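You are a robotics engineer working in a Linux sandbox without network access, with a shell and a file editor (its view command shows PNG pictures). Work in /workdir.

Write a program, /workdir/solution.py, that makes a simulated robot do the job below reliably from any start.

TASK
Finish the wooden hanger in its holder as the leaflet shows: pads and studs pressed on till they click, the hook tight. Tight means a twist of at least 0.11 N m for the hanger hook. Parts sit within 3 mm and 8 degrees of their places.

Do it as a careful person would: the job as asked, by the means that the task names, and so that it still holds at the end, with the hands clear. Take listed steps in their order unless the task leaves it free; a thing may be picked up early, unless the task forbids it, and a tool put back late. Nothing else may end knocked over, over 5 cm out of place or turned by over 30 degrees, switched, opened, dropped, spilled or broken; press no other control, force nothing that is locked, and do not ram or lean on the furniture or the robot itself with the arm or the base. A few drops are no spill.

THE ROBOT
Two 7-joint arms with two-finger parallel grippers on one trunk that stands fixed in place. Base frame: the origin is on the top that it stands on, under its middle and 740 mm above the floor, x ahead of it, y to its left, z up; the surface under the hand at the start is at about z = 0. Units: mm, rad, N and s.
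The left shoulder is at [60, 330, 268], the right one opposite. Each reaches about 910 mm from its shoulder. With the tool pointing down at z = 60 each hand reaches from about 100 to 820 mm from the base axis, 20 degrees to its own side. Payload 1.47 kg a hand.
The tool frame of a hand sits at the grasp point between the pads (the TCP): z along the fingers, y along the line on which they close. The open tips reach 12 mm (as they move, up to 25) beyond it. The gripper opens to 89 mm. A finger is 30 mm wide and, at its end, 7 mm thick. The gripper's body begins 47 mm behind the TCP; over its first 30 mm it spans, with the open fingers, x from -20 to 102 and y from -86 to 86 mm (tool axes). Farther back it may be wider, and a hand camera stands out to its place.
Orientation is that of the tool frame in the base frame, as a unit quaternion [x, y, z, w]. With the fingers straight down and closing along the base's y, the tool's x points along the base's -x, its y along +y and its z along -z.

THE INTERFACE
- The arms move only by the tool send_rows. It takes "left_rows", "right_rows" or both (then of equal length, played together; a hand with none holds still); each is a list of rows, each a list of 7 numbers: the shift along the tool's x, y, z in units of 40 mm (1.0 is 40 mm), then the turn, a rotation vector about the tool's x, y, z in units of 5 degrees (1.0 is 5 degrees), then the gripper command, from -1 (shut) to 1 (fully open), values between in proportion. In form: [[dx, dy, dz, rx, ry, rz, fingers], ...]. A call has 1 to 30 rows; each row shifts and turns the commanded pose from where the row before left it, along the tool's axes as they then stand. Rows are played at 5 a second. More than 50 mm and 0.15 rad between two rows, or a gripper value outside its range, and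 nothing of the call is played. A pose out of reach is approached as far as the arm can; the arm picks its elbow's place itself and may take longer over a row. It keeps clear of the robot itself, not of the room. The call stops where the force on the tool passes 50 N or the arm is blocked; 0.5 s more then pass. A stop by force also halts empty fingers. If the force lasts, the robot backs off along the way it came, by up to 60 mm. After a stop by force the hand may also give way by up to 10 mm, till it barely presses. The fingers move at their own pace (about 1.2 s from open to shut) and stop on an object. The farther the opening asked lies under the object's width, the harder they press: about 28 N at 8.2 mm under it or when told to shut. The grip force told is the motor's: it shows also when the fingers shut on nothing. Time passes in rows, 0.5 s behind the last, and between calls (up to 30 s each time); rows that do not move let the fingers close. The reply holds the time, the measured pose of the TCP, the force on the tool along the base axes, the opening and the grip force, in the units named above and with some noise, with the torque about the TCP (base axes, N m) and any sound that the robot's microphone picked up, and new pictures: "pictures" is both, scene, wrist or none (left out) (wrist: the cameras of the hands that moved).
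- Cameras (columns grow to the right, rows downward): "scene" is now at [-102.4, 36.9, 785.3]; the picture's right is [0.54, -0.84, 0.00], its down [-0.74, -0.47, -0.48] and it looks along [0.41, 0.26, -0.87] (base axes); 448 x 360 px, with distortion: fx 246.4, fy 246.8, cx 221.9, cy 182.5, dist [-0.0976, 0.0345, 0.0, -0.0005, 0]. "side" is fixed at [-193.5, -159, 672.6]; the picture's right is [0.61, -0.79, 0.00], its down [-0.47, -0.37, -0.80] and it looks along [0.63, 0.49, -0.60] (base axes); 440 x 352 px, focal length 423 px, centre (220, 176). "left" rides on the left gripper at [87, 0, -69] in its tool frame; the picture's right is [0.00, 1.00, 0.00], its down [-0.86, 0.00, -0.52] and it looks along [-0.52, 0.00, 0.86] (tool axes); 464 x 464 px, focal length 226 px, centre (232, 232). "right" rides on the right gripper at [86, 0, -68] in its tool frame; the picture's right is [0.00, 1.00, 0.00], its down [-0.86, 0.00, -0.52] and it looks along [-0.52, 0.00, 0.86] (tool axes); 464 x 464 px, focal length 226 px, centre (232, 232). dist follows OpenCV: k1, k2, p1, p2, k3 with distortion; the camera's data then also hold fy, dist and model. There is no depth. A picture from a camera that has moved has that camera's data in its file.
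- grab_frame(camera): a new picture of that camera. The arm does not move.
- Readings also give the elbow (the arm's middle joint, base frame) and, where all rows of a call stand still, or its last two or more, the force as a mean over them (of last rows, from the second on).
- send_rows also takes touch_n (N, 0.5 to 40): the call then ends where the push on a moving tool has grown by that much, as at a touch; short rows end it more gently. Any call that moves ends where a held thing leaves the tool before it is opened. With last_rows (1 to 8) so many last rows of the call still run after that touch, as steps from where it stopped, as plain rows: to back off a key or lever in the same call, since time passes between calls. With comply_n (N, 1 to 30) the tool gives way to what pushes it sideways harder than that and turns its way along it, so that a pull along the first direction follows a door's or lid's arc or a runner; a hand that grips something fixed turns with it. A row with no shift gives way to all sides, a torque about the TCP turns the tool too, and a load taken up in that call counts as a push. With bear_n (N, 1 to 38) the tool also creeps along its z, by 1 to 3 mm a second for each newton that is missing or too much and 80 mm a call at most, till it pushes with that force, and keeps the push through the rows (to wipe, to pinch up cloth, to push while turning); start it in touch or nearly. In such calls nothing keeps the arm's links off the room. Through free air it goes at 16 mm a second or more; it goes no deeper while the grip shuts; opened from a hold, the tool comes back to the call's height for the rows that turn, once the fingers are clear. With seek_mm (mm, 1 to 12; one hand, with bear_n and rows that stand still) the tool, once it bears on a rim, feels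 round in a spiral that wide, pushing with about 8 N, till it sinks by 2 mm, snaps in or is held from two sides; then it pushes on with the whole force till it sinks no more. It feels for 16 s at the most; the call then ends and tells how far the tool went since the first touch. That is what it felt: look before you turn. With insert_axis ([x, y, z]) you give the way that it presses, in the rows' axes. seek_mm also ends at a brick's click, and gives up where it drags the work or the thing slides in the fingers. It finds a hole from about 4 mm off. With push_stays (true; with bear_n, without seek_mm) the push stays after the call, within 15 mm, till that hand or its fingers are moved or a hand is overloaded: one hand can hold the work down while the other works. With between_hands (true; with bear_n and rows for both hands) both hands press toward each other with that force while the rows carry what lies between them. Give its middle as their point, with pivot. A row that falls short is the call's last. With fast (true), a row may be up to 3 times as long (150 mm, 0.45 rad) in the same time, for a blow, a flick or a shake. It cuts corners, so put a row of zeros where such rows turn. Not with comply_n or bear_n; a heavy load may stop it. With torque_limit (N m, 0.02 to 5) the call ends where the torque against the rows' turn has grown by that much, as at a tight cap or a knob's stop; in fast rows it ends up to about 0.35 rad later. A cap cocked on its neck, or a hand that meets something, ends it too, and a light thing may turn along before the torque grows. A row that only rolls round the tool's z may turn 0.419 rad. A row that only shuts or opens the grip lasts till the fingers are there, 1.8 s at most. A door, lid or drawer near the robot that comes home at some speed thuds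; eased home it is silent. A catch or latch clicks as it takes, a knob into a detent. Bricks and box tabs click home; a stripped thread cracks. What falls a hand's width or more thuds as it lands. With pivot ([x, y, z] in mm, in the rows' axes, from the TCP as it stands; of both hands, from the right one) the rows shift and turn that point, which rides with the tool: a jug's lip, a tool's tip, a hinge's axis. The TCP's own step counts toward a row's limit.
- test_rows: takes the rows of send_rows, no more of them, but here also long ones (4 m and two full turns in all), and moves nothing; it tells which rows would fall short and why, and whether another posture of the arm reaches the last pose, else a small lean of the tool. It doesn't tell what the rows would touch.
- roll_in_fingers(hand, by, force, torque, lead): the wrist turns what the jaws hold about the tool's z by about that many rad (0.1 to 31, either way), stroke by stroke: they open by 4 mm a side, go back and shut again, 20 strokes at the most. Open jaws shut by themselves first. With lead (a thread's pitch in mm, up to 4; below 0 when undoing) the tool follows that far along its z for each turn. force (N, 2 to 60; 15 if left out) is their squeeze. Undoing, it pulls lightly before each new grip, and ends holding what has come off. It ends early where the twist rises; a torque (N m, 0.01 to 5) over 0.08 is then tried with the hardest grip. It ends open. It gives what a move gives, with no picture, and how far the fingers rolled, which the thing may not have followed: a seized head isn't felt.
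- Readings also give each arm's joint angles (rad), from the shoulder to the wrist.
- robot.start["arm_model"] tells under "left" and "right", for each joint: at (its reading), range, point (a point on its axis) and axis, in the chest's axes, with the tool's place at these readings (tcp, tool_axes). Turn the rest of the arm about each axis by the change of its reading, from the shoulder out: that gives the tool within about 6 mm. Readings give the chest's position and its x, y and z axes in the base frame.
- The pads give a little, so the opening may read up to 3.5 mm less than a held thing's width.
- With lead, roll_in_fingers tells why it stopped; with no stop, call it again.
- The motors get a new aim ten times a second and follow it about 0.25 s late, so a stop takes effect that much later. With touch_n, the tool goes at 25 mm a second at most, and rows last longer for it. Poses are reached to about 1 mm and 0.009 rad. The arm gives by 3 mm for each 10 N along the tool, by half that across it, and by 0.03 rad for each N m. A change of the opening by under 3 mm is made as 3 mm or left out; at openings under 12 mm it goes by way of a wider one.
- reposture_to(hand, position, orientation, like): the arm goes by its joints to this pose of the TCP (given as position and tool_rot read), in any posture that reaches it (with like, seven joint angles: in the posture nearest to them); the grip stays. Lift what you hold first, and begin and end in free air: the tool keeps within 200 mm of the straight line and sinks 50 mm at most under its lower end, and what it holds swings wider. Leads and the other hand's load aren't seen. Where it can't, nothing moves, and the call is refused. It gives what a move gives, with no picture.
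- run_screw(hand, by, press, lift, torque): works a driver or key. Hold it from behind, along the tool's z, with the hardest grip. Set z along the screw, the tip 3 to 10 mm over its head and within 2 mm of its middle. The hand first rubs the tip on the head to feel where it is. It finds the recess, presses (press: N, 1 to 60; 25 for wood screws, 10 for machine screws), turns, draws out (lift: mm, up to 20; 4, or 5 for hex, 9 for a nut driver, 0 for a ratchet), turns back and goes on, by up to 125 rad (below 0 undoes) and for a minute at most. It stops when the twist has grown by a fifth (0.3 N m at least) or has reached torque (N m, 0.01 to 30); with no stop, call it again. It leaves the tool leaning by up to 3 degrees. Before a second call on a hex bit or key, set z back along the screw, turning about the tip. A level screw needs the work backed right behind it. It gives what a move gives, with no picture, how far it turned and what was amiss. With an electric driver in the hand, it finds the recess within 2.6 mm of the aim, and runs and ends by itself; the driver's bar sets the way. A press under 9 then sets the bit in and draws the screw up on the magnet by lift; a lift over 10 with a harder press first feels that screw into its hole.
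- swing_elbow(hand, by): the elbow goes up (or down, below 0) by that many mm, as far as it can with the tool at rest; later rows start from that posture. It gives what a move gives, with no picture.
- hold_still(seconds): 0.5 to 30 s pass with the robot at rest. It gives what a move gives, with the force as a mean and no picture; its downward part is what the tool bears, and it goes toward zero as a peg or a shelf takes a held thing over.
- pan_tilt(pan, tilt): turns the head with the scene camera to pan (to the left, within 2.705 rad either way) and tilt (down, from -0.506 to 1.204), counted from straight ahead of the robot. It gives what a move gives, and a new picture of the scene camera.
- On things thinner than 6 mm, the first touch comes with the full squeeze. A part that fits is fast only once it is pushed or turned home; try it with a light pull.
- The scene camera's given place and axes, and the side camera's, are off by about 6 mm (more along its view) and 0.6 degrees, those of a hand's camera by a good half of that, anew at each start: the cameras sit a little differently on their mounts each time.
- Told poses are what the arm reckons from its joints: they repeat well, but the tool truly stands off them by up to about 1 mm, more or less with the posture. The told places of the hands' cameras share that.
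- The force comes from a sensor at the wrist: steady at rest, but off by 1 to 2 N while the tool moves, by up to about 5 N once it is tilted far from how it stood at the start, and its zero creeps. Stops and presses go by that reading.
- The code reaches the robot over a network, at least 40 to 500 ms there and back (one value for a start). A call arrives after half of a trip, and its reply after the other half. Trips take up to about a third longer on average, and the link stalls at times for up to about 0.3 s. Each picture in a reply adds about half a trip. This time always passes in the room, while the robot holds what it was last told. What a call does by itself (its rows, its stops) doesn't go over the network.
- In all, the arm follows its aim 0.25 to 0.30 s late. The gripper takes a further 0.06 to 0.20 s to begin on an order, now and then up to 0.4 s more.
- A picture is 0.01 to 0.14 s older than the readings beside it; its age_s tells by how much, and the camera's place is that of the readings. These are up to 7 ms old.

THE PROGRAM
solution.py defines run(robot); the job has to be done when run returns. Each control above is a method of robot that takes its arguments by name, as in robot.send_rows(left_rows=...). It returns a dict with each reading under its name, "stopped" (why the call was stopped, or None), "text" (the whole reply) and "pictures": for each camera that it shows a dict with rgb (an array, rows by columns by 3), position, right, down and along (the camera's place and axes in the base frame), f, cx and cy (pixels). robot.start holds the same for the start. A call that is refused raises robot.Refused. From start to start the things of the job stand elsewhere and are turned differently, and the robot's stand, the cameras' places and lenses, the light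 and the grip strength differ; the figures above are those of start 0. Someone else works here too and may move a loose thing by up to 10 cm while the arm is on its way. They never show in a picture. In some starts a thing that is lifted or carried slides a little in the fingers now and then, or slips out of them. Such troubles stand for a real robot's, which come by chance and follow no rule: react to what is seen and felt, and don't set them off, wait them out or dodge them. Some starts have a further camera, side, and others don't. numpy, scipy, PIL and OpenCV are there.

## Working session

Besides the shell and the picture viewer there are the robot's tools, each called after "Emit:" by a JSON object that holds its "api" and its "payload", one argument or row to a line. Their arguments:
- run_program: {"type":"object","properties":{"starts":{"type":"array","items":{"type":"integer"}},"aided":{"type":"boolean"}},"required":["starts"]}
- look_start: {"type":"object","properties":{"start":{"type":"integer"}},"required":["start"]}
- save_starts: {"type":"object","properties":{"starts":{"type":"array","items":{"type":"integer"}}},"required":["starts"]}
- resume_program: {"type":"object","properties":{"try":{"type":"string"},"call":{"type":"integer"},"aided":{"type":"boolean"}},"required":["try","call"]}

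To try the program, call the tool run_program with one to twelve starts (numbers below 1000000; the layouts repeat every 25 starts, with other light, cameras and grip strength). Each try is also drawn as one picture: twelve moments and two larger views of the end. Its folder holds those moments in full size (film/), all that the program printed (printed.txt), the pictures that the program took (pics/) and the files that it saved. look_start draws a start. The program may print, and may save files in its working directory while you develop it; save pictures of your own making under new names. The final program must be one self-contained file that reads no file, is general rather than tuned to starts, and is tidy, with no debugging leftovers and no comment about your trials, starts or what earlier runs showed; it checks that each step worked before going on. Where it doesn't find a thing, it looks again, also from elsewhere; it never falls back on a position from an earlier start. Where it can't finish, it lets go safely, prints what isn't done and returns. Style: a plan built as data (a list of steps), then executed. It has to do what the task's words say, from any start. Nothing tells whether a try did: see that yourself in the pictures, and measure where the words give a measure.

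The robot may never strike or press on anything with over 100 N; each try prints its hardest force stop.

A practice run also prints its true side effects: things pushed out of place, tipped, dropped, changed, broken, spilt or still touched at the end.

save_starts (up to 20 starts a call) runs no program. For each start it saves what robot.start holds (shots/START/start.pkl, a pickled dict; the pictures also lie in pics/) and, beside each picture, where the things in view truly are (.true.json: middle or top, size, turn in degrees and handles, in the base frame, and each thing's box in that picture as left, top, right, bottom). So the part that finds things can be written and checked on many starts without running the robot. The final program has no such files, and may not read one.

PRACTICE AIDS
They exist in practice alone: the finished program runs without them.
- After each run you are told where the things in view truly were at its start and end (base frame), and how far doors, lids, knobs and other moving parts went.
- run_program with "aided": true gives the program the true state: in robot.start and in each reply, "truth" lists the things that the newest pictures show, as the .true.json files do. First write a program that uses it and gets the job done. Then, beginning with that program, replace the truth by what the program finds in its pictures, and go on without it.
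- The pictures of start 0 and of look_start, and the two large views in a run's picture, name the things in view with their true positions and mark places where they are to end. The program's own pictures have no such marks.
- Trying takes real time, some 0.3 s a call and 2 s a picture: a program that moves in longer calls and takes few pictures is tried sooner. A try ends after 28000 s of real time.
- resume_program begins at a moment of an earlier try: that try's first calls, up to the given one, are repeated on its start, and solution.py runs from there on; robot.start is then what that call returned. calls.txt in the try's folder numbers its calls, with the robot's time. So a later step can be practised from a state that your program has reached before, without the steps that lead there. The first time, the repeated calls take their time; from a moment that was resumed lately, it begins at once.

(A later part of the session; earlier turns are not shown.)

```bash
cd /workdir && cat src/70_* ; cat dev.py snaps.py sm.py lib.py ed.py build.sh
```

```text
# ---------------------------------------------------------------- looking with a hand's camera

# The order in which a survey picks out the parts, with the support needed. The hook's nut looks much like a stud.
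SEARCH_ORDER = [(PAD, 0.5), (RING, 0.5), (STUD, 0.78), (HOOK, 0.5), (STUD, 0.62)]
# Radius, bearing, yaw and pitch (degrees) of the stances from which the table is surveyed.
SURVEY = [(270, 85, 0, -8), (270, 40, 0, -12), (270, -5, 0, -12), (270, -50, 0, -12),
          (290, -45, -110, 5), (250, 0, -160, 0), (280, 45, 110, 5)]
MOUNT_LEEWAY = [3] * 3 + [0.01] * 3


class Eyes:
    def __init__(self, arm, world):
        self.arm, self.world, self.mount = arm, world, np.eye(4)
        self.lens = apply(inverse(arm.tool), [arm.reading["pictures"][arm.side]["position"]])[0]
        self.surveys = 0

    def shoot(self):
        self.arm.rest(1, pictures="wrist")
        view = View(self.arm.reading["pictures"][self.arm.side], self.arm.tool, self.arm.opening, self.mount)
        view.sort_colours(self.world)
        return view

    def look_at(self, point, distance, unlike=(), yaw=None):
        """A view of the point from a clear place near by: from another side than other views, or with this yaw of the tool."""
        arm, space = self.arm, Space(self.arm.chain, self.world)
        choices = np.array(list(itertools.product(np.array(ALL_ROUND) * DEG, np.array((-15, 0, 15, 30)) * DEG, (1, 1.3, 1.7, 2.2))))
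        sight = np.array([-np.sin(20 * DEG), 0, np.cos(20 * DEG)])
        tools = np.array([tool_pose(point, way, pitch) @ pose(-self.lens - far * distance * sight) for way, pitch, far in choices])
        eyes = apply(tools, [self.lens])[:, 0]
        rays = unit(eyes - point)
        costs = arm.chain.effort(arm.aim, tools) + 3 * choices[:, 2]
        for aside in (10 * heading(way * np.pi / 2) for way in range(4)):
            costs += 1.5 * (cast(self.world.screens(), point + aside, rays)[0] < choices[:, 2] * distance)
        for view in unlike:
            costs += 12 * np.maximum(0, rays @ unit(view.eye - point) - np.cos(45 * DEG))
        if yaw is not None:
            costs += 4 * np.abs(wrap(choices[:, 0] - yaw)) + 2 * np.abs(choices[:, 1])
        cover = hand_balls(WIDE_OPEN)
        costs[(space.ease(tools, cover) < 0.8) | (space.hand_gaps(moved(tools, -25 * UP), cover) < 5)] = np.inf
        for index in [index for index in np.argsort(costs)[:12:3] if np.isfinite(costs[index])]:
            try:
                arm.travel(tools[index], space)
            except NoWay:
                continue
            return self.shoot()
        raise Trouble("found no place to look from")

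    def survey(self):
        """Views from high above; each survey takes them from other places."""
        swerve = (0, 14, -14, 7, -7)[self.surveys % 5]
        self.surveys += 1
        views = []
        for radius, bearing, yaw, pitch in SURVEY:
            stance = np.array([radius + 2 * swerve, (bearing + swerve) * DEG, SAFE_HEIGHT, yaw * DEG, pitch * DEG])
            try:
                self.arm.travel(self.arm.chain.tools(stance), Space(self.arm.chain, self.world))
            except NoWay:
                continue
            if not views:
                self.arm.fingers(WIDE_OPEN)
            views.append(self.shoot())
        if not views:
            raise Trouble("could not survey the table")
        return views

    def hanger_views(self):
        hanger = self.world.hanger
        yaws = azimuth(hanger[:, 0]) + np.array([2, 1, 0, -1]) * np.pi / 2
        return [self.look_at(hanger[:3, 3] + 140 * UP + 15 * heading(yaw), 150, yaw=yaw) for yaw in yaws]

    def learn_table(self):
        """Finds the hanger, the leaflet, the bare table and the parts, and corrects the camera's mount."""
        world, views = self.world, self.survey()
        leeway = [10, 10, 0.05] + MOUNT_LEEWAY
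        frame = find_hanger(views)
        if frame is None:
            raise Trouble("the hanger was not found")
        world.set_hanger(fit_hanger(views, frame, world.robot_solids, leeway, (4, 2.5, 1.5, 1)))
        leaflet = find_leaflet(views, world)
        if leaflet is None:
            raise Trouble("the leaflet was not found")
        world.set_leaflet(leaflet)
        world.set_table(find_table(views, world))
        views += self.hanger_views()
        world.set_hanger(fit_hanger(views, world.hanger, world.robot_solids + world.leaflet_solids, leeway, (3, 2, 1.2, 1)))
        if not self.gather_parts(views):
            self.gather_parts(views + self.survey())

    def gather_parts(self, views):
        """Replaces what is known of the loose parts by what these views show; tells whether they show all."""
        world = self.world
        for view in views:
            view.sort_colours(world)
        world.parts = [part for part in world.parts if part.fitted]
        for kind, least in SEARCH_ORDER:
            if world.missing(kind):
                world.parts += [part for part in find_parts(kind, views, world.parts) if part.support > least][:world.missing(kind)]
        return not any(world.missing(kind) for kind, _ in SEARCH_ORDER)

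    def find_again(self, part, views, near=None):
        """Moves the part to where the views show one like it, near a point or anywhere; tells whether they do."""
        found = find_parts(part.kind, views, [other for other in self.world.parts if other is not part], near)
        if not found or found[0].support < part.kind.sure - (0.1 if near is None else 0):
            return False
        part.rest, part.place, part.support, part.doubtful = found[0].rest, found[0].place, found[0].support, found[0].doubtful
        return True

    def close_view(self, part):
        return self.look_at(part.middle, 165 + part.kind.height / 2, unlike=part.views)

    def examine(self, part):
        """Takes close views of the part's place until they leave no doubt how it lies; tells whether it is there."""
        for count in (2, 3, 4):
            while len(part.views) < count:
                part.views.append(self.close_view(part))
            if not self.find_again(part, part.views, part.middle):
                return False
            if not part.doubtful:
                break
        return True

    def study(self, part):
        """Finds how the part lies. If it has gone, looks round for it."""
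        for attempts_left in (2, 1, 0):
            if self.examine(part):
                return
            views, part.views = part.views, []
            if not (attempts_left and (self.find_again(part, views[-1:])
                                       or self.find_again(part, [self.look_at(part.middle, 340, unlike=views)]))):
                break
        self.world.parts.remove(part)
        raise Trouble(f"the {part.kind.name} is not where it was")

    def confirm(self, part):
        """A last look before gripping: whether the part still lies as it did."""
        before, view = replace(part), self.shoot()
        patch = Patch(view, view.plain, part.kind.colour, part.middle, part.kind.radius, part.corners)
        drawn = patch.draw(part.kind.shape, part.pose)
        shown = (drawn * patch.valid).sum()
        gone = shown > 0.3 * drawn.sum() and (drawn * patch.score).sum() < 0.2 * shown
        part.views = part.views[-3:] + [view]
        if gone or not self.find_again(part, part.views, part.middle) or np.linalg.norm((part.place - before.place)[:2, 3]) > 2.5:
            part.views = [view]
            return False
        part.place = part.turned_like(before.place)
        return part.lies_like(before, 10 * DEG)


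# ======================= development wrapper (not part of the final program)
import pickle,time,traceback
np.set_printoptions(suppress=True,linewidth=220,precision=1)
_log=[None]; _n=[0]; _job=[None]
def L(*a): print(*a,file=_log[0],flush=True)
_print=print
def print(*a,**k):
    _print(*a,**k)
    if 'file' not in k: L('!!',*a)
def _fp(T): return np.r_[T[:2,3],azimuth(T[:,0])/DEG]
def _d(c,t): s=c.stances(t); return f'r{s[0]:.0f}b{s[1]/DEG:.0f}z{s[2]:.0f}y{s[3]/DEG:.0f}p{s[4]/DEG:.0f}'
def _wrap(cls,name,after=None,before=None):
    f=getattr(cls,name)
    def g(self,*a,**k):
        if before: before(self,*a,**k)
        r=f(self,*a,**k)
        if after: after(self,r,*a,**k)
        return r
    setattr(cls,name,g)
def _tr(arm,kind,near):
    T=[t for t in arm.reading.get('truth',[]) if t['name'].split()[-1]==kind.name.split()[-1]]
    t=min(T,key=lambda t:np.linalg.norm(t['centre']-near),default=None)
    return (t['centre'],t['yaw'],t['tilt']) if t else ''
def _shot(self,view):
    j=_job[0]; w=self.world; ld=j.worker.load or j.helper.load; view.n=_n[0]
    pickle.dump(dict(self.arm.reading,mount=self.mount.copy(),hanger=w.hanger,table=np.packbits(w.table),leaf=[s.corners for s in w.leaflet_solids],parts=[(p.kind.name,p.rest,p.place,p.fitted) for p in w.parts],
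        load=ld and (ld.part.kind.name,ld.part.rest,ld.grip.tool,ld.drop)),open(f'snap{_n[0]:03d}.pkl','wb')); _n[0]+=1
    if ld: L('  held',view.n,self.arm.tool[:3,3],self.arm.opening,_tr(self.arm,ld.part.kind,self.arm.tool[:3,3]))
_wrap(Eyes,'shoot',_shot)
_wrap(Eyes,'learn_table',lambda s,r:(L('hanger',_fp(s.world.hanger),[(t['centre'],t['yaw']) for t in s.arm.reading.get('truth',[]) if 'wooden' in t['name']],'mount',s.mount[:3,3],(turn_between(np.eye(4),s.mount)/DEG).round(2).tolist())))
_wrap(Eyes,'gather_parts',lambda s,r,v:L('parts',[x.n for x in v],*[f'{p.kind.name} {p.rest} {_fp(p.place).round()} {p.support:.2f};' for p in s.world.parts if not p.fitted]))
_wrap(Eyes,'find_again',lambda s,r,p,v,near=None:L(' see',[x.n for x in v],r,p.kind.name,p.rest,_fp(p.place),round(p.support,2),'?'*int(p.doubtful),_tr(s.arm,p.kind,p.middle)))
_wrap(Hand,'take',before=lambda s,m:L(f't={s.arm.reading["time_s"]}',s.arm.side,['FIT','TURN','SHIFT'][m.grip.purpose],m.part.kind.name,_d(s.arm.chain,m.pick),'w',m.grip.width,m.grip.opening,'->',_d(s.arm.chain,m.drop),_fp(m.target)))
def _played(s,r,poses,pictures='none',**o):
    R=s.reading; ld=_job[0].worker.load; fit=ld and ld.grip.purpose==FIT; touch='force on the tool changed' in str(r)
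    if 'out of reach' in R['text']: L('   REACH',_d(s.chain,poses[-1]),s.read('joint angles'))
    if touch and (ld and not fit and abs((s.tool-ld.drop)[2,3])<2.5 or o.get('touch_n')==3): return
    if r or 'bear_n' in o or 'heard' in R or ('torque_limit' in o and np.linalg.norm(s.read('wrist_force'))>2):
        L('   ',*[k[:4]+str(round(v,1)) for k,v in o.items()],(s.tool-ld.drop)[:3,3]@_job[0].world.hanger[:3,:3] if ld else s.tool[:3,3],'F',s.read('wrist_force'),'o',s.opening,R.get('heard',''),'' if touch else str(r or '').split('):')[-1][:16])
def _wrapf(name,after):
    f=globals()[name]
    def g(*a,**k):
        r=f(*a,**k); after(r,*a,**k); return r
    globals()[name]=g
_wrapf('feel_top',lambda r,*a:L('    top',round(r,1)))
_wrapf('tighten',lambda r,arm,u,pl:L('    TIGHT',r,round(arm.read('ft_torque')[2]-u,3),round(turn_to_plane(arm.tool,pl)/DEG,1)))
_wrap(Arm,'play',_played)
_wrap(Arm,'reposture',lambda s,r,g:L('  reposture',s.side,r,_d(s.chain,g)))
_wrap(Hand,'carry',lambda s,r:s.eyes.shoot() if s.load.grip.purpose==FIT else None)
_wrap(Job,'prepare',before=lambda s:_job.__setitem__(0,s))
_run=run
def run(robot):
    _log[0]=open('log.txt','w'); t=time.process_time()
    try: _run(robot)
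    except Exception: L(traceback.format_exc()); raise
    L('cpu',round(time.process_time()-t))
from lib import *
def fp(T): return np.r_[T[:2,3],azimuth(T[:,0])/DEG]
KN={k.name:k for k in (STUD,PAD,RING,HOOK)}
def rundir(n): return sorted(glob.glob(f'/workdir/runs/{n}*'))[0] if isinstance(n,str) else sorted(glob.glob(f'/workdir/runs/{n:03d}_*'))[0]
def snap(run,i): return pickle.load(open(f'{rundir(run)}/snap{i:03d}.pkl','rb'))
def world_of(r):
    feet=[s for y in (330,-330) for s in placed(ARM_FOOT,pose((60,y,0)))]
    w=World(feet,np.array([60,330,0.]))
    if r['hanger'] is not None:
        w.set_hanger(r['hanger']); w.leaflet_solids=[Solid(c) for c in r['leaf']]
        w.set_table(np.unpackbits(r['table'])[:w.table.size].reshape(w.table.shape)>0)
    w.parts=[Part(KN[n],rest,pl,fitted=f) for n,rest,pl,f in r['parts']]
    return w
def view_of(r,w=None,mount=None):
    side=list(r['pictures'])[0]
    T=pose(r[side+'_position'],Rotation.from_quat(r[side+'_tool_rot']).as_rotvec())
    v=View(r['pictures'][side],T,r[side+'_opening'],r['mount'].copy() if mount is None else mount); v.rgb=r['pictures'][side]['rgb']; v.r=r
    w=w or world_of(r); v.sort_colours(w); return v
def crop(v,point,rad,size=300,draw=(),img=None):
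    c=v.project([point])[0]; h=rad*v.scale(point); k=size/(2*h)
    M=np.array([[k,0,size/2-k*c[0]],[0,k,size/2-k*c[1]]])
    im=cv2.warpAffine(v.rgb if img is None else img,M,(size,size),flags=cv2.INTER_CUBIC)
    if im.ndim==2: im=np.dstack([np.clip(im*200+50,0,255).astype('u1')]*3)
    im=np.ascontiguousarray(im)
    for n,(shape,frame) in enumerate(draw):
        m=np.zeros((size,size),'u1')
        for s in shape:
            P=v.project(apply(frame,s.corners))@M[:,:2].T+M[:,2]
            cv2.fillConvexPoly(m,cv2.convexHull(np.rint(P).astype('i4')),255)
        cv2.drawContours(im,cv2.findContours(m,cv2.RETR_LIST,cv2.CHAIN_APPROX_NONE)[0],-1,[(255,0,0),(0,90,255),(0,200,0)][n%3],1)
    return im
import sys,glob,re
for d in sorted(glob.glob(f'/workdir/runs/{sys.argv[1]}*'),key=lambda d:int(d.split('start')[1])):
    o=[]
    for l in open(d+'/log.txt'):
        w=l.split(); v=re.findall(r'\[([^\]]*)\]',l)
        if l.startswith('parts'): o.append('<'+' '.join(x.strip(';')[2:] for x in re.findall(r'0\.\d\d;',l))+'>')
        elif l.startswith('t='): o.append('|'+('R' if w[1]=='right' else '')+w[2][0]+w[3][:2])
        elif l.startswith(' see'):
            if 'False' in l: o.append('x')
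            elif '?' in l: o.append('?')
        elif l.startswith('!!'): o.append('!'+l.split(':')[-1].strip()[4:32].replace(' ','_'))
        elif w[0].startswith('bear'): o.append('s('+','.join(v[0].split())+')')
        elif 'snap' in w: o.append('c'+v[1].split()[2].split('.')[0])
        elif w[0]=='TIGHT': o.append(' '.join(w))
        elif w[0] in('REACH','reposture','cpu','Traceback'): o.append(' '.join(w[:2]))
        elif w[0].startswith('torq') and 'torque' not in l: o.append('F('+','.join(v[1].split())+')')
    print(d.split('start')[1]+':',' '.join(o).replace(' |','|'))
import glob,pickle,time,sys,os
os.environ['OMP_NUM_THREADS']='1';os.environ['OPENBLAS_NUM_THREADS']='1'
for _f in sorted(glob.glob('/workdir/src/*.py'))+['/workdir/truthlib.py']: exec(compile(open(_f).read(),_f,'exec'))
np.set_printoptions(suppress=True,linewidth=200,precision=2)
from mont import montage
def sub(f,a,b):
    import glob
    f=glob.glob(f'/workdir/src/{f}*')[0] if f[0].isdigit() else f
    s=open(f).read(); assert s.count(a)==1,(f,a,s.count(a)); open(f,'w').write(s.replace(a,b))
#!/bin/bash
cd /workdir; if [ "$1" = final ]; then cat src/*.py > solution.py; else cat src/*.py dev.py > solution.py; fi; python3 solution.py
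```

```bash
cd /workdir && cat src/80_* 
```

```text
# ---------------------------------------------------------------- moving parts

class Hand:
    """An arm with its planner; the fitting arm also uses its camera."""

    def __init__(self, arm, fitter, world, parking):
        self.arm, self.world, self.parking = arm, world, arm.chain.tools(np.array(parking))
        self.eyes = Eyes(arm, world) if arm is fitter else None
        self.planner = Planner(arm.chain, fitter.chain, world)
        self.load = None        # the move under way while a part is in the fingers

    def space(self, *without):
        return Space(self.arm.chain, self.world, without)

    def park(self):
        self.arm.travel(self.parking, self.space())

    def take(self, move):
        """Picks the part up and carries it to just above its target."""
        arm, part, grip = self.arm, move.part, move.grip
        arm.fingers(grip.opening)
        self.planner.failures.append(grip)
        arm.travel(moved(move.pick, HOVER * UP), self.space())
        if self.eyes and not self.eyes.confirm(part):
            raise Trouble(f"the {part.kind.name} does not lie as it seemed to")
        part.views = []
        self.lower(move.pick, force=5)
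        if arm.tool[2, 3] > move.pick[2, 3] + 3:
            arm.lift(HOVER)
            raise Trouble(f"the fingers met something on their way to the {part.kind.name}")
        arm.fingers(0)
        width = arm.opening
        if abs(width - grip.width) > grip.slack:
            arm.fingers(grip.opening)
            arm.lift(HOVER)
            raise Trouble(f"the fingers closed to {width} mm on the {part.kind.name}")
        self.load, arm.held = move, width
        arm.lift(HOVER)
        self.carry()
        self.planner.failures.remove(grip)

    def lower(self, goal, force):
        """Goes down to a pose from above it; tells whether a touch stopped it."""
        arm = self.arm
        arm.glide(moved(goal, (arm.aim[2, 3] - goal[2, 3]) * UP))
        return (arm.aim[2, 3] > goal[2, 3] + 20 and arm.line(moved(goal, 16 * UP), step=4, touch_n=force)
                or arm.line(goal, step=1.5, touch_n=force))

    def carry(self):
        move = self.load
        self.arm.travel(moved(move.drop, HOVER * UP), self.space(move.part), loaded_balls(move.part, move.grip))

    def put_down(self):
        """Sets the load on the table, from above its target."""
        arm, move = self.arm, self.load
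        self.lower(moved(move.drop, -2 * UP), force=2.5)
        arm.glide(moved(arm.tool, 0.5 * UP))
        self.let_go()

    def let_go(self):
        move, self.load = self.load, None
        move.part.place, move.part.rest = move.target, move.grip.rest_after
        self.arm.fingers(release_opening(move.part.kind, move.grip))
        self.arm.lift(HOVER)

    def unload(self):
        """Returns a load that did not get to its target to where it was taken from, unless it has slipped out."""
        part, grip = self.load.part, self.load.grip
        if self.arm.held:
            self.load = Move(part, replace(grip, purpose=SHIFT, rest_after=part.rest, tool_after=grip.tool), part.place)
            self.carry()
            self.put_down()
        else:
            part.place, self.load = flat_pose(*(self.arm.tool + part.place)[:2, 3] / 2, 0), None

    def retire(self):
        """Sets down what is still in the fingers right where it is, and moves away."""
        if self.arm.held:
            self.lower(moved(self.arm.aim, (20 - self.arm.aim[2, 3]) * UP), force=2.5)
            self.let_go()
        self.park()


# ---------------------------------------------------------------- fitting parts

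def set_on(hand, rim, feel):
    """Lowers the load onto its pin. If it lands on the pin's rim, that high above home, feels for the hole with that force."""
    arm, name, seat = hand.arm, hand.load.part.kind.name, hand.load.drop
    hand.lower(moved(seat, -3 * UP), force=2.5)
    for width in (4, 5, 6):
        if not min(rim) - 2.5 < arm.tool[2, 3] - seat[2, 3] < max(rim) + 3.5:
            break
        arm.rest(3, bear_n=feel, seek_mm=width)
    height = arm.tool[2, 3] - seat[2, 3]
    if height > min(rim) - 2.5:
        arm.lift(HOVER)
        raise Trouble(f"the {name} stopped {height:.1f} mm above home")


def feel_top(hand, move):
    """Lowers the fingertips onto a part that was let go on the hanger; tells how far above home it sits."""
    arm, part = hand.arm, move.part
    top = moved(move.drop, (move.target[2, 3] + part.kind.height + tip_reach(arm.asked) - move.drop[2, 3]) * UP)
    if not hand.lower(moved(top, -4 * UP), force=3):
        arm.lift(HOVER)
        part.place = flat_pose(*top[:2, 3], 0)
        raise Trouble(f"the {part.kind.name} is not on its pin")
    return arm.tool[2, 3] - top[2, 3]


def press_on(hand):
    """Sets a stud or a pad on its pin and presses on it with the shut fingers till it clicks."""
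    arm, move, kind, clicks = hand.arm, hand.load, hand.load.part.kind, hand.arm.clicks
    set_on(hand, rim=(8.5, 11.5) if kind is PAD else (8.5,), feel=8)
    hand.let_go()
    arm.fingers(0)
    for _ in range(3):
        if arm.clicks == clicks:
            feel_top(hand, move)
            arm.press((10, 18, 25, 31, 37, 42, 43))
    arm.lift(HOVER)
    if arm.clicks == clicks:
        raise Failure(f"the {kind.name} does not click")


def slip_on(hand):
    """Slips the ring over the thread and the post, and makes sure with a finger on either side that it is down."""
    arm, move = hand.arm, hand.load
    set_on(hand, rim=(16, 28), feel=5)
    arm.line(moved(arm.tool, -14 * UP), step=1.2, touch_n=2.5)
    hand.let_go()
    arm.fingers(14)
    if feel_top(hand, move) > 2:
        arm.press((6, 10))
    height = feel_top(hand, move)
    arm.lift(HOVER)
    if height > 2.5:
        raise Failure(f"the size ring sticks {height:.1f} mm above home")


TIGHT = 0.2                 # N m: safely over the 0.11 asked
THREAD_TURNS = 4            # it is 1 mm a turn; the hook seats after whole turns from where it was set on
TIGHTENING_ANGLE = 6 * DEG  # from seated to tight
STROKE_END = -130 * DEG     # the wrist's yaw, counted as in a stance


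def regrip_hook(arm, hold):
    """Lets go of the hook's loop and takes it in this pose or half a turn from it, whichever leaves room for a stroke."""
    arm.fingers(64)
    start, end = arm.chain.stances(arm.aim), arm.chain.stances(hold)
    end[3] = STROKE_END + 100 * DEG + (end[3] - STROKE_END - 100 * DEG) % np.pi
    arm.play(arm.chain.tools(np.linspace(start, end, 16)[1:]))
    arm.glide(arm.chain.tools(end))
    arm.fingers(0)
    arm.held = 2.0


def is_on_thread(arm):
    """Whether the load is held from both sides."""
    middle, stops = arm.aim, []
    for side in (-1, 1):
        stops.append(arm.line(middle @ pose((0, 7 * side, 0)), step=1.2, touch_n=2.5))
        arm.line(middle)
    return all(stops)


def tighten(arm, unloaded, plane):
    """Turns the hook on in small steps until it is tight and in the hanger's plane; tells whether it came tight."""
    for _ in range(14):
        arm.play([arm.aim @ pose(turn=(0, 0, 1.5 * DEG))] * 5)
        twist = arm.read("ft_torque")[2] - unloaded
        if twist >= (TIGHT if turn_to_plane(arm.tool, plane) < 0.5 * DEG else 2 * TIGHT):
            return True
    return twist >= TIGHT


def turn_to_plane(tool, plane):
    """How much further the loop in the fingers has to be turned to lie in the plane."""
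    return wrap(2 * (azimuth(tool[:, 0]) - azimuth(plane[:, 0]))) / 2


def screw_on(hand):
    """Sets the hook on the thread and turns it by its loop, half a turn at a time, until it is tight."""
    arm, hanger = hand.arm, hand.world.hanger
    set_on(hand, rim=(10.5, 12), feel=5)
    if not is_on_thread(arm):
        arm.lift(HOVER)
        raise Trouble("the hook went down beside the thread")
    hold, to_go = moved(hand.load.drop, THREAD_TURNS * UP), 2 * np.pi * THREAD_TURNS
    while to_go > -3 * np.pi:
        regrip_hook(arm, hold)
        arm.rest(3)
        start, unloaded, yaw = arm.aim, arm.read("ft_torque")[2], arm.chain.stances(arm.aim)[3]
        angles = [0.0]
        while angles[-1] < yaw - STROKE_END - 5 * DEG:
            angles.append(angles[-1] + (2 if abs(to_go - angles[-1]) < 25 * DEG else 10) * DEG)
        stopped = arm.play([start @ pose((0, 0, angle / (2 * np.pi)), (0, 0, angle)) for angle in angles], torque_limit=0.1)
        if stopped and tighten(arm, unloaded, hanger):
            break
        to_go -= yaw - arm.chain.stances(arm.aim)[3]
        # A hand that turns beside the thread's axis is pulled toward it.
        pull = arm.read("wrist_force") * (1, 1, 0)
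        hold = moved(arm.aim, unit(pull) * np.clip(0.2 * (np.linalg.norm(pull) - 1), 0, 1))
    else:
        hand.let_go()
        raise Failure("the hook does not come tight")
    askew = abs(turn_to_plane(arm.tool, hanger)) / DEG
    hand.let_go()
    if to_go > 3 * np.pi or askew > 8:
        raise Failure(f"the hook came tight {askew:.0f} degrees off its place, with up to {to_go / (2 * np.pi):.1f} turns to go")


# ---------------------------------------------------------------- the plan

@dataclass(frozen=True)
class Step:
    title: str
    kind: Kind
    home: np.ndarray        # in the hanger's frame
    fit: Callable


PLAN = [
    Step("press on the left stud", STUD, pose((-67, 0, 78)), press_on),
    Step("press on the right stud", STUD, pose((67, 0, 78)), press_on),
    Step("press on the left pad", PAD, pose((-125, 0, 38)), press_on),
    Step("press on the right pad", PAD, pose((125, 0, 38)), press_on),
    Step("slip the size ring over the post", RING, pose((0, 0, 110)), slip_on),
    Step("screw the hook tight", HOOK, pose((0, 0, 126), (0, 0, TIGHTENING_ANGLE)), screw_on),
]
MOVES_PER_STEP = 9


class Job:
    """The left hand does the work; the right one only shifts parts that the left cannot get at."""

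    def __init__(self, robot):
        left, right = Arm(robot, "left"), Arm(robot, "right")
        mast = lathe((0, 90), (900, 90), at=robot.start["pictures"]["scene"]["position"][:2])
        feet = [solid for arm in (left, right) for solid in placed(ARM_FOOT, pose(arm.chain.foot))]
        self.world = World(feet + [mast], left.chain.foot)
        self.worker = Hand(left, left, self.world, parking=(380, 80 * DEG, SAFE_HEIGHT, 0, 0))
        self.helper = Hand(right, left, self.world, parking=(300, -20 * DEG, SAFE_HEIGHT, 110 * DEG, 0))
        self.latest = None      # the part that was handled last

    def prepare(self):
        self.helper.park()
        for attempts_left in (2, 1, 0):
            try:
                return self.worker.eyes.learn_table()
            except Trouble:
                if not attempts_left:
                    raise

    def loose(self, kind, home):
        """The loose parts of this kind: the one under way first, then the nearest."""
        parts = [part for part in self.world.parts if part.kind is kind and not part.fitted]
        return sorted(parts, key=lambda part: (part is not self.latest, np.linalg.norm(part.middle - home[:3, 3])))

    def choose(self, step):
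        """The hand and the move that bring the step nearer."""
        worker, helper, home = self.worker, self.helper, self.world.hanger @ step.home
        if not self.loose(step.kind, home):
            worker.eyes.gather_parts(worker.eyes.survey())
        for part in self.loose(step.kind, home):
            worker.eyes.study(part)
            move = worker.planner.next_move(part, worker.arm.aim, home) or worker.planner.clearing_move(part, worker.arm.aim)
            if move:
                if move.part is not part:
                    worker.eyes.study(move.part)
                return worker, move
            move = helper.planner.next_move(part, helper.arm.aim)
            if move:
                return helper, move
            part.views = part.views[-1:]
        raise Trouble(f"found no {step.kind.name} that the fingers can get at")

    def do(self, step):
        for _ in range(MOVES_PER_STEP):
            try:
                self.unload()
                hand, move = self.choose(step)
                if hand is self.helper:
                    self.worker.park()
                self.latest = move.part
                hand.take(move)
                if move.grip.purpose == FIT:
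                    step.fit(hand)
                    move.part.fitted = True
                    return
                hand.put_down()
            except Trouble as trouble:
                print(f"{step.title}: {trouble}")
        raise Failure(f"could not {step.title}")

    def unload(self):
        """Puts back what the hands still hold, and gets the helper out of the way."""
        for hand in (self.helper, self.worker):
            if hand.load:
                hand.unload()
        if np.linalg.norm((self.helper.arm.tool - self.helper.parking)[:3, 3]) > 20:
            self.helper.park()
            for part in self.world.parts:
                part.views = []


def run(robot):
    job, steps = Job(robot), list(PLAN)
    try:
        job.prepare()
        while steps:
            job.do(steps[0])
            steps.pop(0)
    except (Trouble, Failure, robot.Refused) as trouble:
        print(f"Stopped: {trouble}")
    for tidy_up in (job.unload, job.helper.retire, job.worker.retire):
        try:
            tidy_up()
        except (Trouble, robot.Refused) as trouble:
            print(f"While clearing the hands: {trouble}")
    print("Not done: " + "; ".join(step.title for step in steps) if steps else "The hanger is finished.")
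```

```bash
cd /workdir && cat src/65_*
```

```text
# ---------------------------------------------------------------- pictures

def blurred(image, sigma):
    return cv2.GaussianBlur(np.asarray(image, np.float32), (0, 0), sigma)


def grown(mask, pixels):
    disc = cv2.getStructuringElement(cv2.MORPH_ELLIPSE, (2 * pixels + 1, 2 * pixels + 1))
    return cv2.dilate(mask.astype(np.uint8), disc) > 0


def shrunk(mask, pixels):
    return ~grown(~mask, pixels)


def sample(image, pixels):
    return cv2.remap(np.asarray(image, np.float32), pixels.astype(np.float32), None, cv2.INTER_LINEAR)


class View:
    """A picture of a hand's camera. The mount, which the camera's views share, corrects its told pose."""

    def __init__(self, picture, tool, opening, mount):
        axes = np.c_[picture["right"], picture["down"], picture["along"]]
        self.told = pose(picture["position"], Rotation.from_matrix(axes).as_rotvec())
        self.mount, self.tool, self.opening = mount, tool, opening
        self.focal, self.centre = picture["f"], np.array([picture["cx"], picture["cy"]]) - 0.5
        self.size = np.array(picture["rgb"].shape[1::-1])
        red, green, blue = np.moveaxis(np.log(blurred(picture["rgb"], 0.5) + 4), 2, 0)
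        self.tones = np.dstack([red - green, green - blue, (red + green + blue) / 3])
        self.unhidden = ~self.mask(hand_shape(opening), tool, 4)
        self.plain, self.hanger_solids, self.scores = None, [], {}

    @property
    def pose(self):
        return self.told @ self.mount

    @property
    def eye(self):
        return self.pose[:3, 3]

    def pixels(self, local):
        return local[..., :2] / np.maximum(local[..., 2:], 1) * self.focal + self.centre

    def project(self, points):
        return self.pixels(apply(inverse(self.pose), points))

    def scale(self, point):
        """Pixels to the mm at this point."""
        return self.focal / max(apply(inverse(self.pose), [point])[0, 2], 40)

    def rays(self, pixels):
        return np.concatenate([(pixels - self.centre) / self.focal, np.ones_like(pixels[..., :1])], -1)

    def on_level(self, pixels, z=0.0):
        """Where the rays of these pixels meet a level plane."""
        rays = self.rays(pixels) @ self.pose[:3, :3].T
        return self.eye + rays * (z - self.eye[2]) / np.minimum(rays[..., 2:], -0.01)

    def draw(self, shape, frame, corner, size, fineness=1):
        """The shape's silhouette in a window of the picture, from 0 to 1."""
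        canvas = np.zeros((size[1] * fineness, size[0] * fineness), np.uint8)
        to_camera = inverse(self.pose) @ frame
        for solid in shape:
            local = apply(to_camera, solid.corners)
            ahead = local[:, 2] > 15
            if not ahead.all():
                front, back = local[ahead][:, None], local[~ahead]
                cuts = front + (back - front) * (front[..., 2:] - 15) / (front[..., 2:] - back[:, 2:])
                local = np.vstack([local[ahead], cuts.reshape(-1, 3)])
            if len(local):
                outline = ((self.pixels(local) - corner + 0.5) * fineness - 0.5) * 8
                cv2.fillConvexPoly(canvas, cv2.convexHull(np.rint(outline).astype(np.int32)), 255, shift=3)
        return cv2.resize(canvas, tuple(size), interpolation=cv2.INTER_AREA) / np.float32(255)

    def mask(self, shape, frame=np.eye(4), margin=1):
        return grown(self.draw(shape, frame, (0, 0), self.size) > 0, margin)

    def sort_colours(self, world):
        """Scores each pixel for the colours of the job's things, as they differ from the table's wood.

        The parts stand out where the background is plain: the table, the holder or the hanger.
        """
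        pixels = np.dstack(np.meshgrid(*map(np.arange, self.size))).astype(float)
        table = on_grid(world.table, self.on_level(pixels)) & ~self.mask(world.robot_solids + world.leaflet_solids)
        hanger = self.mask(world.hanger_solids)
        self.plain, self.hanger_solids = self.unhidden & (table | shrunk(hanger, 4)), world.hanger_solids
        bare = self.plain & ~hanger
        wood = np.median(self.tones[bare if bare.sum() > 2000 else self.unhidden], axis=0)
        red, yellow, light = np.moveaxis(self.tones - wood, 2, 0)
        warmth, rosiness = red + yellow, red - 0.7 * yellow
        woody = (np.abs(blurred(rosiness, 1)) < 0.05) & (np.abs(blurred(warmth, 1)) < 0.17) & (light > -0.6)
        # Glare pales the wood, so paleness counts from that of the wood close by. It pales the dark holder, too.
        nearest = ndimage.distance_transform_edt(~shrunk(bare, 3), return_distances=False, return_indices=True)
        level = np.clip(128 + 250 * warmth[tuple(nearest)], 0, 255).astype(np.uint8)
        paleness = ((cv2.medianBlur(level, 2 * int(12000 / max(self.eye[2], 100)) + 1) - 128.0) / 250 - warmth) / 0.28
        paleness *= np.where(hanger, np.clip((light + 0.55) / 0.4, 0, 1) * (paleness > 0), 1)
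        paleness = np.minimum(paleness, 2 - np.abs(rosiness) / 0.08)
        # Chrome that mirrors the table shows only by its sparkle.
        sparkle = blurred(np.abs(light - cv2.medianBlur(np.clip(150 + 100 * light, 0, 255).astype(np.uint8), 21) / 100 + 1.5), 0.8)
        scores = {"wood": woody, "pink": rosiness / 0.5, "yellow": (yellow - 2.2 * np.maximum(red, 0)) / 0.8, "pale": paleness,
                  "chrome": np.maximum(paleness, shrunk(bare, 2) * sparkle / 0.45), "paper": (warmth < -0.15) & (light > 0),
                  "brown": (warmth > 0.2) | ((light < -0.35) & (warmth > -0.3))}
        self.scores = {colour: np.clip(score, -0.2, 1).astype(np.float32) for colour, score in scores.items()}


def table_map(views, colour, z=0.0, screens=()):
    """The share of the views that show this colour over each cell of the table."""
    votes, voters = 0, 0.2
    for view in views:
        pixels = view.project(GRID + z * UP)
        seen = sample(view.unhidden & ~view.mask(screens), pixels)
        votes, voters = votes + seen * sample(view.scores[colour], pixels), voters + seen
    return votes / voters


def best_placement(layers, yaws, allowed):
    """The frame at which rectangles (xs, ys) collect the highest sum of means of their maps, and that sum."""
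    offsets = GRID[:101, :101] - GRID[50, 50]
    best = -np.inf, None
    for yaw in yaws:
        x, y, _ = np.moveaxis(apply(flat_pose(0, 0, -yaw), offsets), 2, 0)
        total = 0
        for values, xs, ys in layers:
            inside = np.clip(np.min([x - xs[0], xs[1] - x, y - ys[0], ys[1] - y], axis=0) / CELL + 0.5, 0, 1)
            total = total + cv2.filter2D(values, -1, inside / inside.sum())
        cell = np.unravel_index(np.where(allowed, total, -np.inf).argmax(), total.shape)
        if total[cell] > best[0]:
            best = total[cell], flat_pose(*GRID[cell][:2], yaw)
    return best[::-1]


# ---------------------------------------------------------------- finding the hanger, the leaflet and the table

EDGE_ROUNDING = 1.0         # the rounded edges of the wood look this much lower than sharp ones


def find_hanger(views):
    brown, wood = table_map(views, "brown", 12), table_map(views, "wood", 12)
    layers = [(brown - wood, (-160, 160), (-35, 35))] + [((wood - brown) / 4, xs, ys) for xs, ys in (
        ((-160, 160), (-60, -35)), ((-160, 160), (35, 50)), ((-190, -160), (-35, 35)), ((160, 190), (-35, 35)))]
    frame, merit = best_placement(layers, np.arange(-180, 0, 2) * DEG, True)
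    return frame if merit > 0.8 else None


def find_leaflet(views, world):
    paper, wood = (table_map(views, colour, screens=world.screens()) for colour in ("paper", "wood"))
    layers = [(paper - wood, (-210, 210), (0, 25)), ((wood - paper) / 2, (-210, 210), (-20, 0)),
              ((wood - paper) / 8, (-240, -210), (0, 25)), ((wood - paper) / 8, (210, 240), (0, 25))]
    behind = apply(inverse(world.hanger), GRID)[..., 1] > 30
    frame, merit = best_placement(layers, azimuth(world.hanger[:, 0]) + np.arange(-36, 36, 1.0) * DEG, behind)
    return frame if merit > 0.8 else None


def find_table(views, world):
    """The wood that the holder stands on, with the gaps filled that small things leave in it."""
    under_holder = world.hanger_solids[len(BOARD + PINS)].distance(GRID) < 15
    wood = (table_map(views, "wood", screens=world.screens()) > 0.45) | under_holder
    patches = ndimage.label(grown(shrunk(wood, 1), 1))[0]
    return np.pad(shrunk(grown(patches == np.median(patches[under_holder]), 8), 9)[1:-1, 1:-1], 1)


def visible_edges(view, frame, screens):
    """Points on the hanger's edges that show in the view (hanger's frame), and the way across each in the picture."""
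    eye = apply(inverse(frame), [view.eye])[0]
    segments = []
    for solid in HANGER:
        rim = solid.corners[cv2.convexHull(view.project(apply(frame, solid.corners)).astype(np.float32), returnPoints=False)[:, 0]]
        segments += zip(rim, np.roll(rim, 1, axis=0)) if solid in PINS else solid.creases
    counts = [int(np.linalg.norm(end - start) / 3) + 1 for start, end in segments]
    points = np.vstack([start + (np.arange(n)[:, None] + 0.5) / n * (end - start) for (start, end), n in zip(segments, counts)])
    steps = np.repeat([(end - start) / n for (start, end), n in zip(segments, counts)], counts, axis=0)
    aside = 0.4 * unit(np.cross(steps, points - eye))
    (left, left_normals), (right, right_normals) = (cast(HANGER, eye, unit(points + side * aside - eye)) for side in (-1, 1))
    shown = np.minimum(left, right) > np.linalg.norm(points - eye, axis=1) - 3
    shown &= (np.maximum(left, right) > np.minimum(left, right) + 5) | ((left_normals * right_normals).sum(1) < 0.82)
    pixels = view.project(apply(frame, points))
    shown &= sample(view.unhidden & ~view.mask(screens, margin=4), pixels[None])[0] > 0.99
    shown &= ((pixels > 8) & (pixels < view.size - 9)).all(1)
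    along = view.project(apply(frame, points + steps)) - pixels
    points[:, 2] -= EDGE_ROUNDING * (points[:, 2] > 1)
    return points[shown], (along[:, ::-1] * (1, -1))[shown]


def fit_hanger(views, frame, screens, leeway, widths):
    """Lays the hanger's edges on those in the views, catching them from ever fewer pixels (widths) away.

    The leeway says how far the frame (x, y, yaw) and the camera's mount (shift, turn) may be expected
    to change. Corrects the mount and returns the frame.
    """
    mount, offsets, leeway = views[0].mount, np.arange(-9, 9.1, 0.5), np.array(leeway)
    total = np.zeros(9)

    def seen(view, points, change):
        camera = view.pose @ pose(change[3:6], change[6:])
        return view.pixels(apply(inverse(camera) @ frame @ flat_pose(*change[:3]), points))

    for width in widths:
        slopes, strengths, lengths = [np.zeros((0, 9))], [np.zeros((0, len(offsets)))], [[]]
        for view in views:
            points, across = visible_edges(view, frame, screens)
            if len(points):
                pixels = seen(view, points, np.zeros(9))
                slopes.append(np.array([((seen(view, points, nudge / 100) - pixels) * unit(across)).sum(1) * 100
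                                        for nudge in np.diag(leeway)]).T)
                tones = sample(view.tones * (1.5, 1.5, 1), pixels[:, None] + offsets[:, None] * unit(across)[:, None])
                strength = (np.gradient(tones, axis=1) ** 2).sum(2)
                strengths.append(strength / (strength.sum(1, keepdims=True) + 0.01))
                lengths.append(np.linalg.norm(across, axis=1))
        slopes, strengths, lengths = np.vstack(slopes), np.vstack(strengths), np.concatenate(lengths)
        change = np.zeros(9)
        for _ in range(15):
            pull = strengths * np.exp(-0.5 * ((offsets - (slopes @ change)[:, None]) / width) ** 2) * lengths[:, None] / 10
            change = np.linalg.solve(slopes.T @ (pull.sum(1)[:, None] * slopes) + np.eye(9), slopes.T @ pull @ offsets - total)
        total += change
        change *= leeway
        frame = frame @ flat_pose(*change[:3])
        mount[:] = mount @ pose(change[3:6], change[6:])
    return frame


# ---------------------------------------------------------------- finding the parts

class Patch:
    """A window of a view round a point, with the scores for one colour, less what hides any of the given corners."""

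    def __init__(self, view, valid, colour, point, radius, corners):
        self.view, self.scale = view, min(view.scale(point), 2.5)
        half = int(radius * self.scale * 1.25) + 4
        self.corner, self.size = np.rint(view.project([point])[0]) - half, (2 * half + 1, 2 * half + 1)
        pixels = self.corner + np.dstack(np.meshgrid(*map(np.arange, self.size)))
        hiding = [solid for solid in view.hanger_solids if (solid.cast(view.eye, corners - view.eye)[0] < 0.98).any()]
        self.valid = (sample(valid, pixels) > 0.5) & ~grown(view.draw(hiding, np.eye(4), self.corner, self.size) > 0, 1)
        self.score = sample(view.scores[colour], pixels) * self.valid

    def draw(self, shape, frame, shift=0):
        return blurred(self.view.draw(shape, frame, self.corner - shift, self.size, 3), 1)

    def shading(self, shape, frame, shift):
        """How well the light and shade inside the silhouette go with the ways that the shape faces, from 0 to 1."""
        inside = (self.view.draw(shape, frame, self.corner - shift, self.size, 3) > 0.99) & self.valid
        core = shrunk(inside, 1)
        if core.sum() < 30:
            return 0.0
        pixels = self.corner + np.argwhere(inside)[:, ::-1]
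        camera = inverse(frame) @ self.view.pose
        facing = np.zeros((*inside.shape, 3))
        facing[inside] = cast(shape, camera[:3, 3], self.view.rays(pixels - shift) @ camera[:3, :3].T)[1]
        basis = np.c_[blurred(facing, 1)[core], blurred(inside, 1)[core], np.ones(core.sum())]
        light = sample(self.view.tones[..., 2], pixels[None])[0, core[inside]]
        misfit = light - basis @ np.linalg.lstsq(basis, light, rcond=None)[0]
        return 1 - (misfit.var() + 4e-4) / (light.var() + 4e-4)


def fit_silhouette(shape, posed, patches, nudges, rounds=6):
    """Finds the change for which posed(change) lays the shape's silhouette on the patches' scores.

    Each view may be off a little by itself. Returns the change with the support: the correlation of
    silhouette and scores, less where the shape is faint, mostly hidden or shaded unlike itself.
    """
    count, shifts = len(nudges), np.zeros((len(patches), 2))
    change, unknowns = np.zeros(count), count + shifts.size
    stiffness = np.r_[[0.3] * count, np.repeat([1 / np.sqrt(patch.scale) for patch in patches], 2)]
    for turn in range(rounds + 1):
        slopes, errors = [np.diag(stiffness)], [-stiffness * np.r_[np.zeros(count), shifts.ravel()]]
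        matches, weights = np.zeros((2, len(patches)))
        for k, (patch, shift) in enumerate(zip(patches, shifts)):
            drawn = patch.draw(shape, posed(change), shift)
            near = grown(drawn > 0.2, int(2 + 3 * patch.scale)) & patch.valid
            if drawn[near].sum() < 0.3 * drawn.sum() + 3:
                continue
            model, score = drawn[near] - drawn[near].mean(), patch.score[near] - patch.score[near].mean()
            gain = max(model @ score / (model @ model + 1e-6), 0)
            matches[k] = gain * np.linalg.norm(model) / (np.linalg.norm(score) + 1e-6) * min(1, gain / 0.3)
            weights[k] = (drawn[near].sum() / drawn.sum()) ** 2 * np.sqrt(patch.scale)
            slope = np.zeros((unknowns, near.sum()))
            slope[:count] = [(patch.draw(shape, posed(change + nudge), shift)
                              - patch.draw(shape, posed(change - nudge), shift))[near] / 2 for nudge in np.diag(nudges)]
            slope[count + 2 * k:][:2] = -np.array(np.gradient(drawn))[::-1, near]
            slopes.append(gain * (slope.T - slope.mean(1)))
            errors.append(score - gain * model)
        weights /= weights.sum() + 0.12
        step = np.clip(np.linalg.lstsq(np.vstack(slopes), np.concatenate(errors), rcond=None)[0], -4, 4)
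        if turn == rounds or np.abs(step).max() < 0.1 or matches @ weights < min(0.1 + 0.1 * turn, 0.3):
            break
        change += step[:count] * nudges
        shifts += step[count:].reshape(-1, 2)
    shadings = np.array([patch.shading(shape, posed(change), shift) if match else 0
                         for patch, shift, match in zip(patches, shifts, matches)])
    return change, (matches * (0.9 + 0.1 * shadings)) @ weights


def rough_guesses(kind, patch):
    """For each way to rest, the places where the part best matches the patch."""
    guesses = []
    for rest, lie in kind.rests.items():
        resting = Part(kind, rest, np.eye(4))
        height, turns = resting.middle[2], resting.symmetry
        centre = patch.corner + patch.size[0] // 2
        reach = patch.size[0] // 4
        matches = []
        for yaw in np.arange(0, 360 / turns, 15) * DEG:
            drawn = patch.draw(kind.shape, flat_pose(*patch.view.on_level(centre, height)[:2], yaw) @ lie)
            near = grown(drawn > 0.2, int(2 + 4 * patch.scale))
            model = np.float32(near * (drawn - drawn.sum() / max(near.sum(), 1)))
            _, match, _, at = cv2.minMaxLoc(cv2.matchTemplate(np.pad(patch.score, reach), model, cv2.TM_CCORR))
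            matches.append((match / (np.linalg.norm(model) + 1), yaw, patch.view.on_level(centre + at - reach, height)))
        for before, (match, yaw, point), after in zip(matches[-1:] + matches, matches, matches[1:] + matches):
            if match >= max(before[0], after[0]):
                guesses.append(Part(kind, rest, flat_pose(*point[:2], yaw), match))
    guesses.sort(key=lambda guess: -guess.support)
    return [guess for k, guess in enumerate(guesses) if guess.support >= 0.7 * guesses[0].support
            and sum(better.rest == guess.rest for better in guesses[:k]) < 3]


def blobs(view, valid, colour):
    """The area, the centre and the extent of each blob of this colour, in pixels."""
    coloured = grown(valid & (blurred(view.scores[colour] * valid, 0.7) > 0.25), 1)
    _, _, stats, centres = cv2.connectedComponentsWithStats(coloured.astype(np.uint8))
    return zip(stats[1:, 4], centres[1:], stats[1:, 2:4].max(1))


def refine(part, views, valids):
    """Moves the part to where it best matches the valid pixels of the views."""
    kind, place = part.kind, part.place
    patches = [Patch(*seen, kind.colour, part.middle, kind.radius, part.corners[::3]) for seen in zip(views, valids)]
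    patches = sorted(patches, key=lambda patch: -patch.valid.mean() ** 2 * patch.scale)[:5]
    change, part.support = fit_silhouette(kind.shape, lambda change: place @ flat_pose(*change) @ kind.rests[part.rest],
                                          [patch for patch in patches if patch.valid.any()], (0.7, 0.7, 1 / kind.radius))
    part.place = place @ flat_pose(*change)
    if any(solid.distance(part.corners + 3 * UP).min() < -5 for solid in views[0].hanger_solids):
        part.support = 0.0
    return part


def find_parts(kind, views, others, near=None):
    """The parts of this kind that the views show beside the others, the best supported first."""
    hiding = [solid for other in others for solid in placed(other.kind.shape, other.pose)]
    valids = [view.plain & ~view.mask(hiding, margin=3) for view in views]
    leads = []
    for view, valid in zip(views, valids):
        for area, centre, extent in blobs(view, valid, kind.colour):
            point = view.on_level(centre, 10 if near is None else near[2])
            if 0.45 < extent / view.scale(point) / kind.radius < 7 and (near is None or np.linalg.norm(point - near) < kind.radius + 15):
                leads.append((area, view, valid, centre, point))
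    found, tried = [], []
    for _, view, valid, centre, point in sorted(leads, key=lambda lead: -lead[0]):
        if sum(part.support for part in found
               if np.linalg.norm(view.project([part.middle])[0] - centre) < 0.6 * kind.radius * view.scale(point)) < 1.3:
            guesses = rough_guesses(kind, Patch(view, valid, kind.colour, point, 1.3 * kind.radius, np.array([point + 30 * UP])))
            tried += [refine(guess, views, valids) for guess in guesses]
            found += sorted(guesses, key=lambda part: -part.support)[:1]
    found.sort(key=lambda part: -part.support)
    for part in found:
        part.doubtful = any(part.overlaps(rival) and not part.lies_like(rival) and rival.support > part.support - 0.008 for rival in tried)
    return [part for k, part in enumerate(found) if not any(part.overlaps(better) for better in found[:k])]
```

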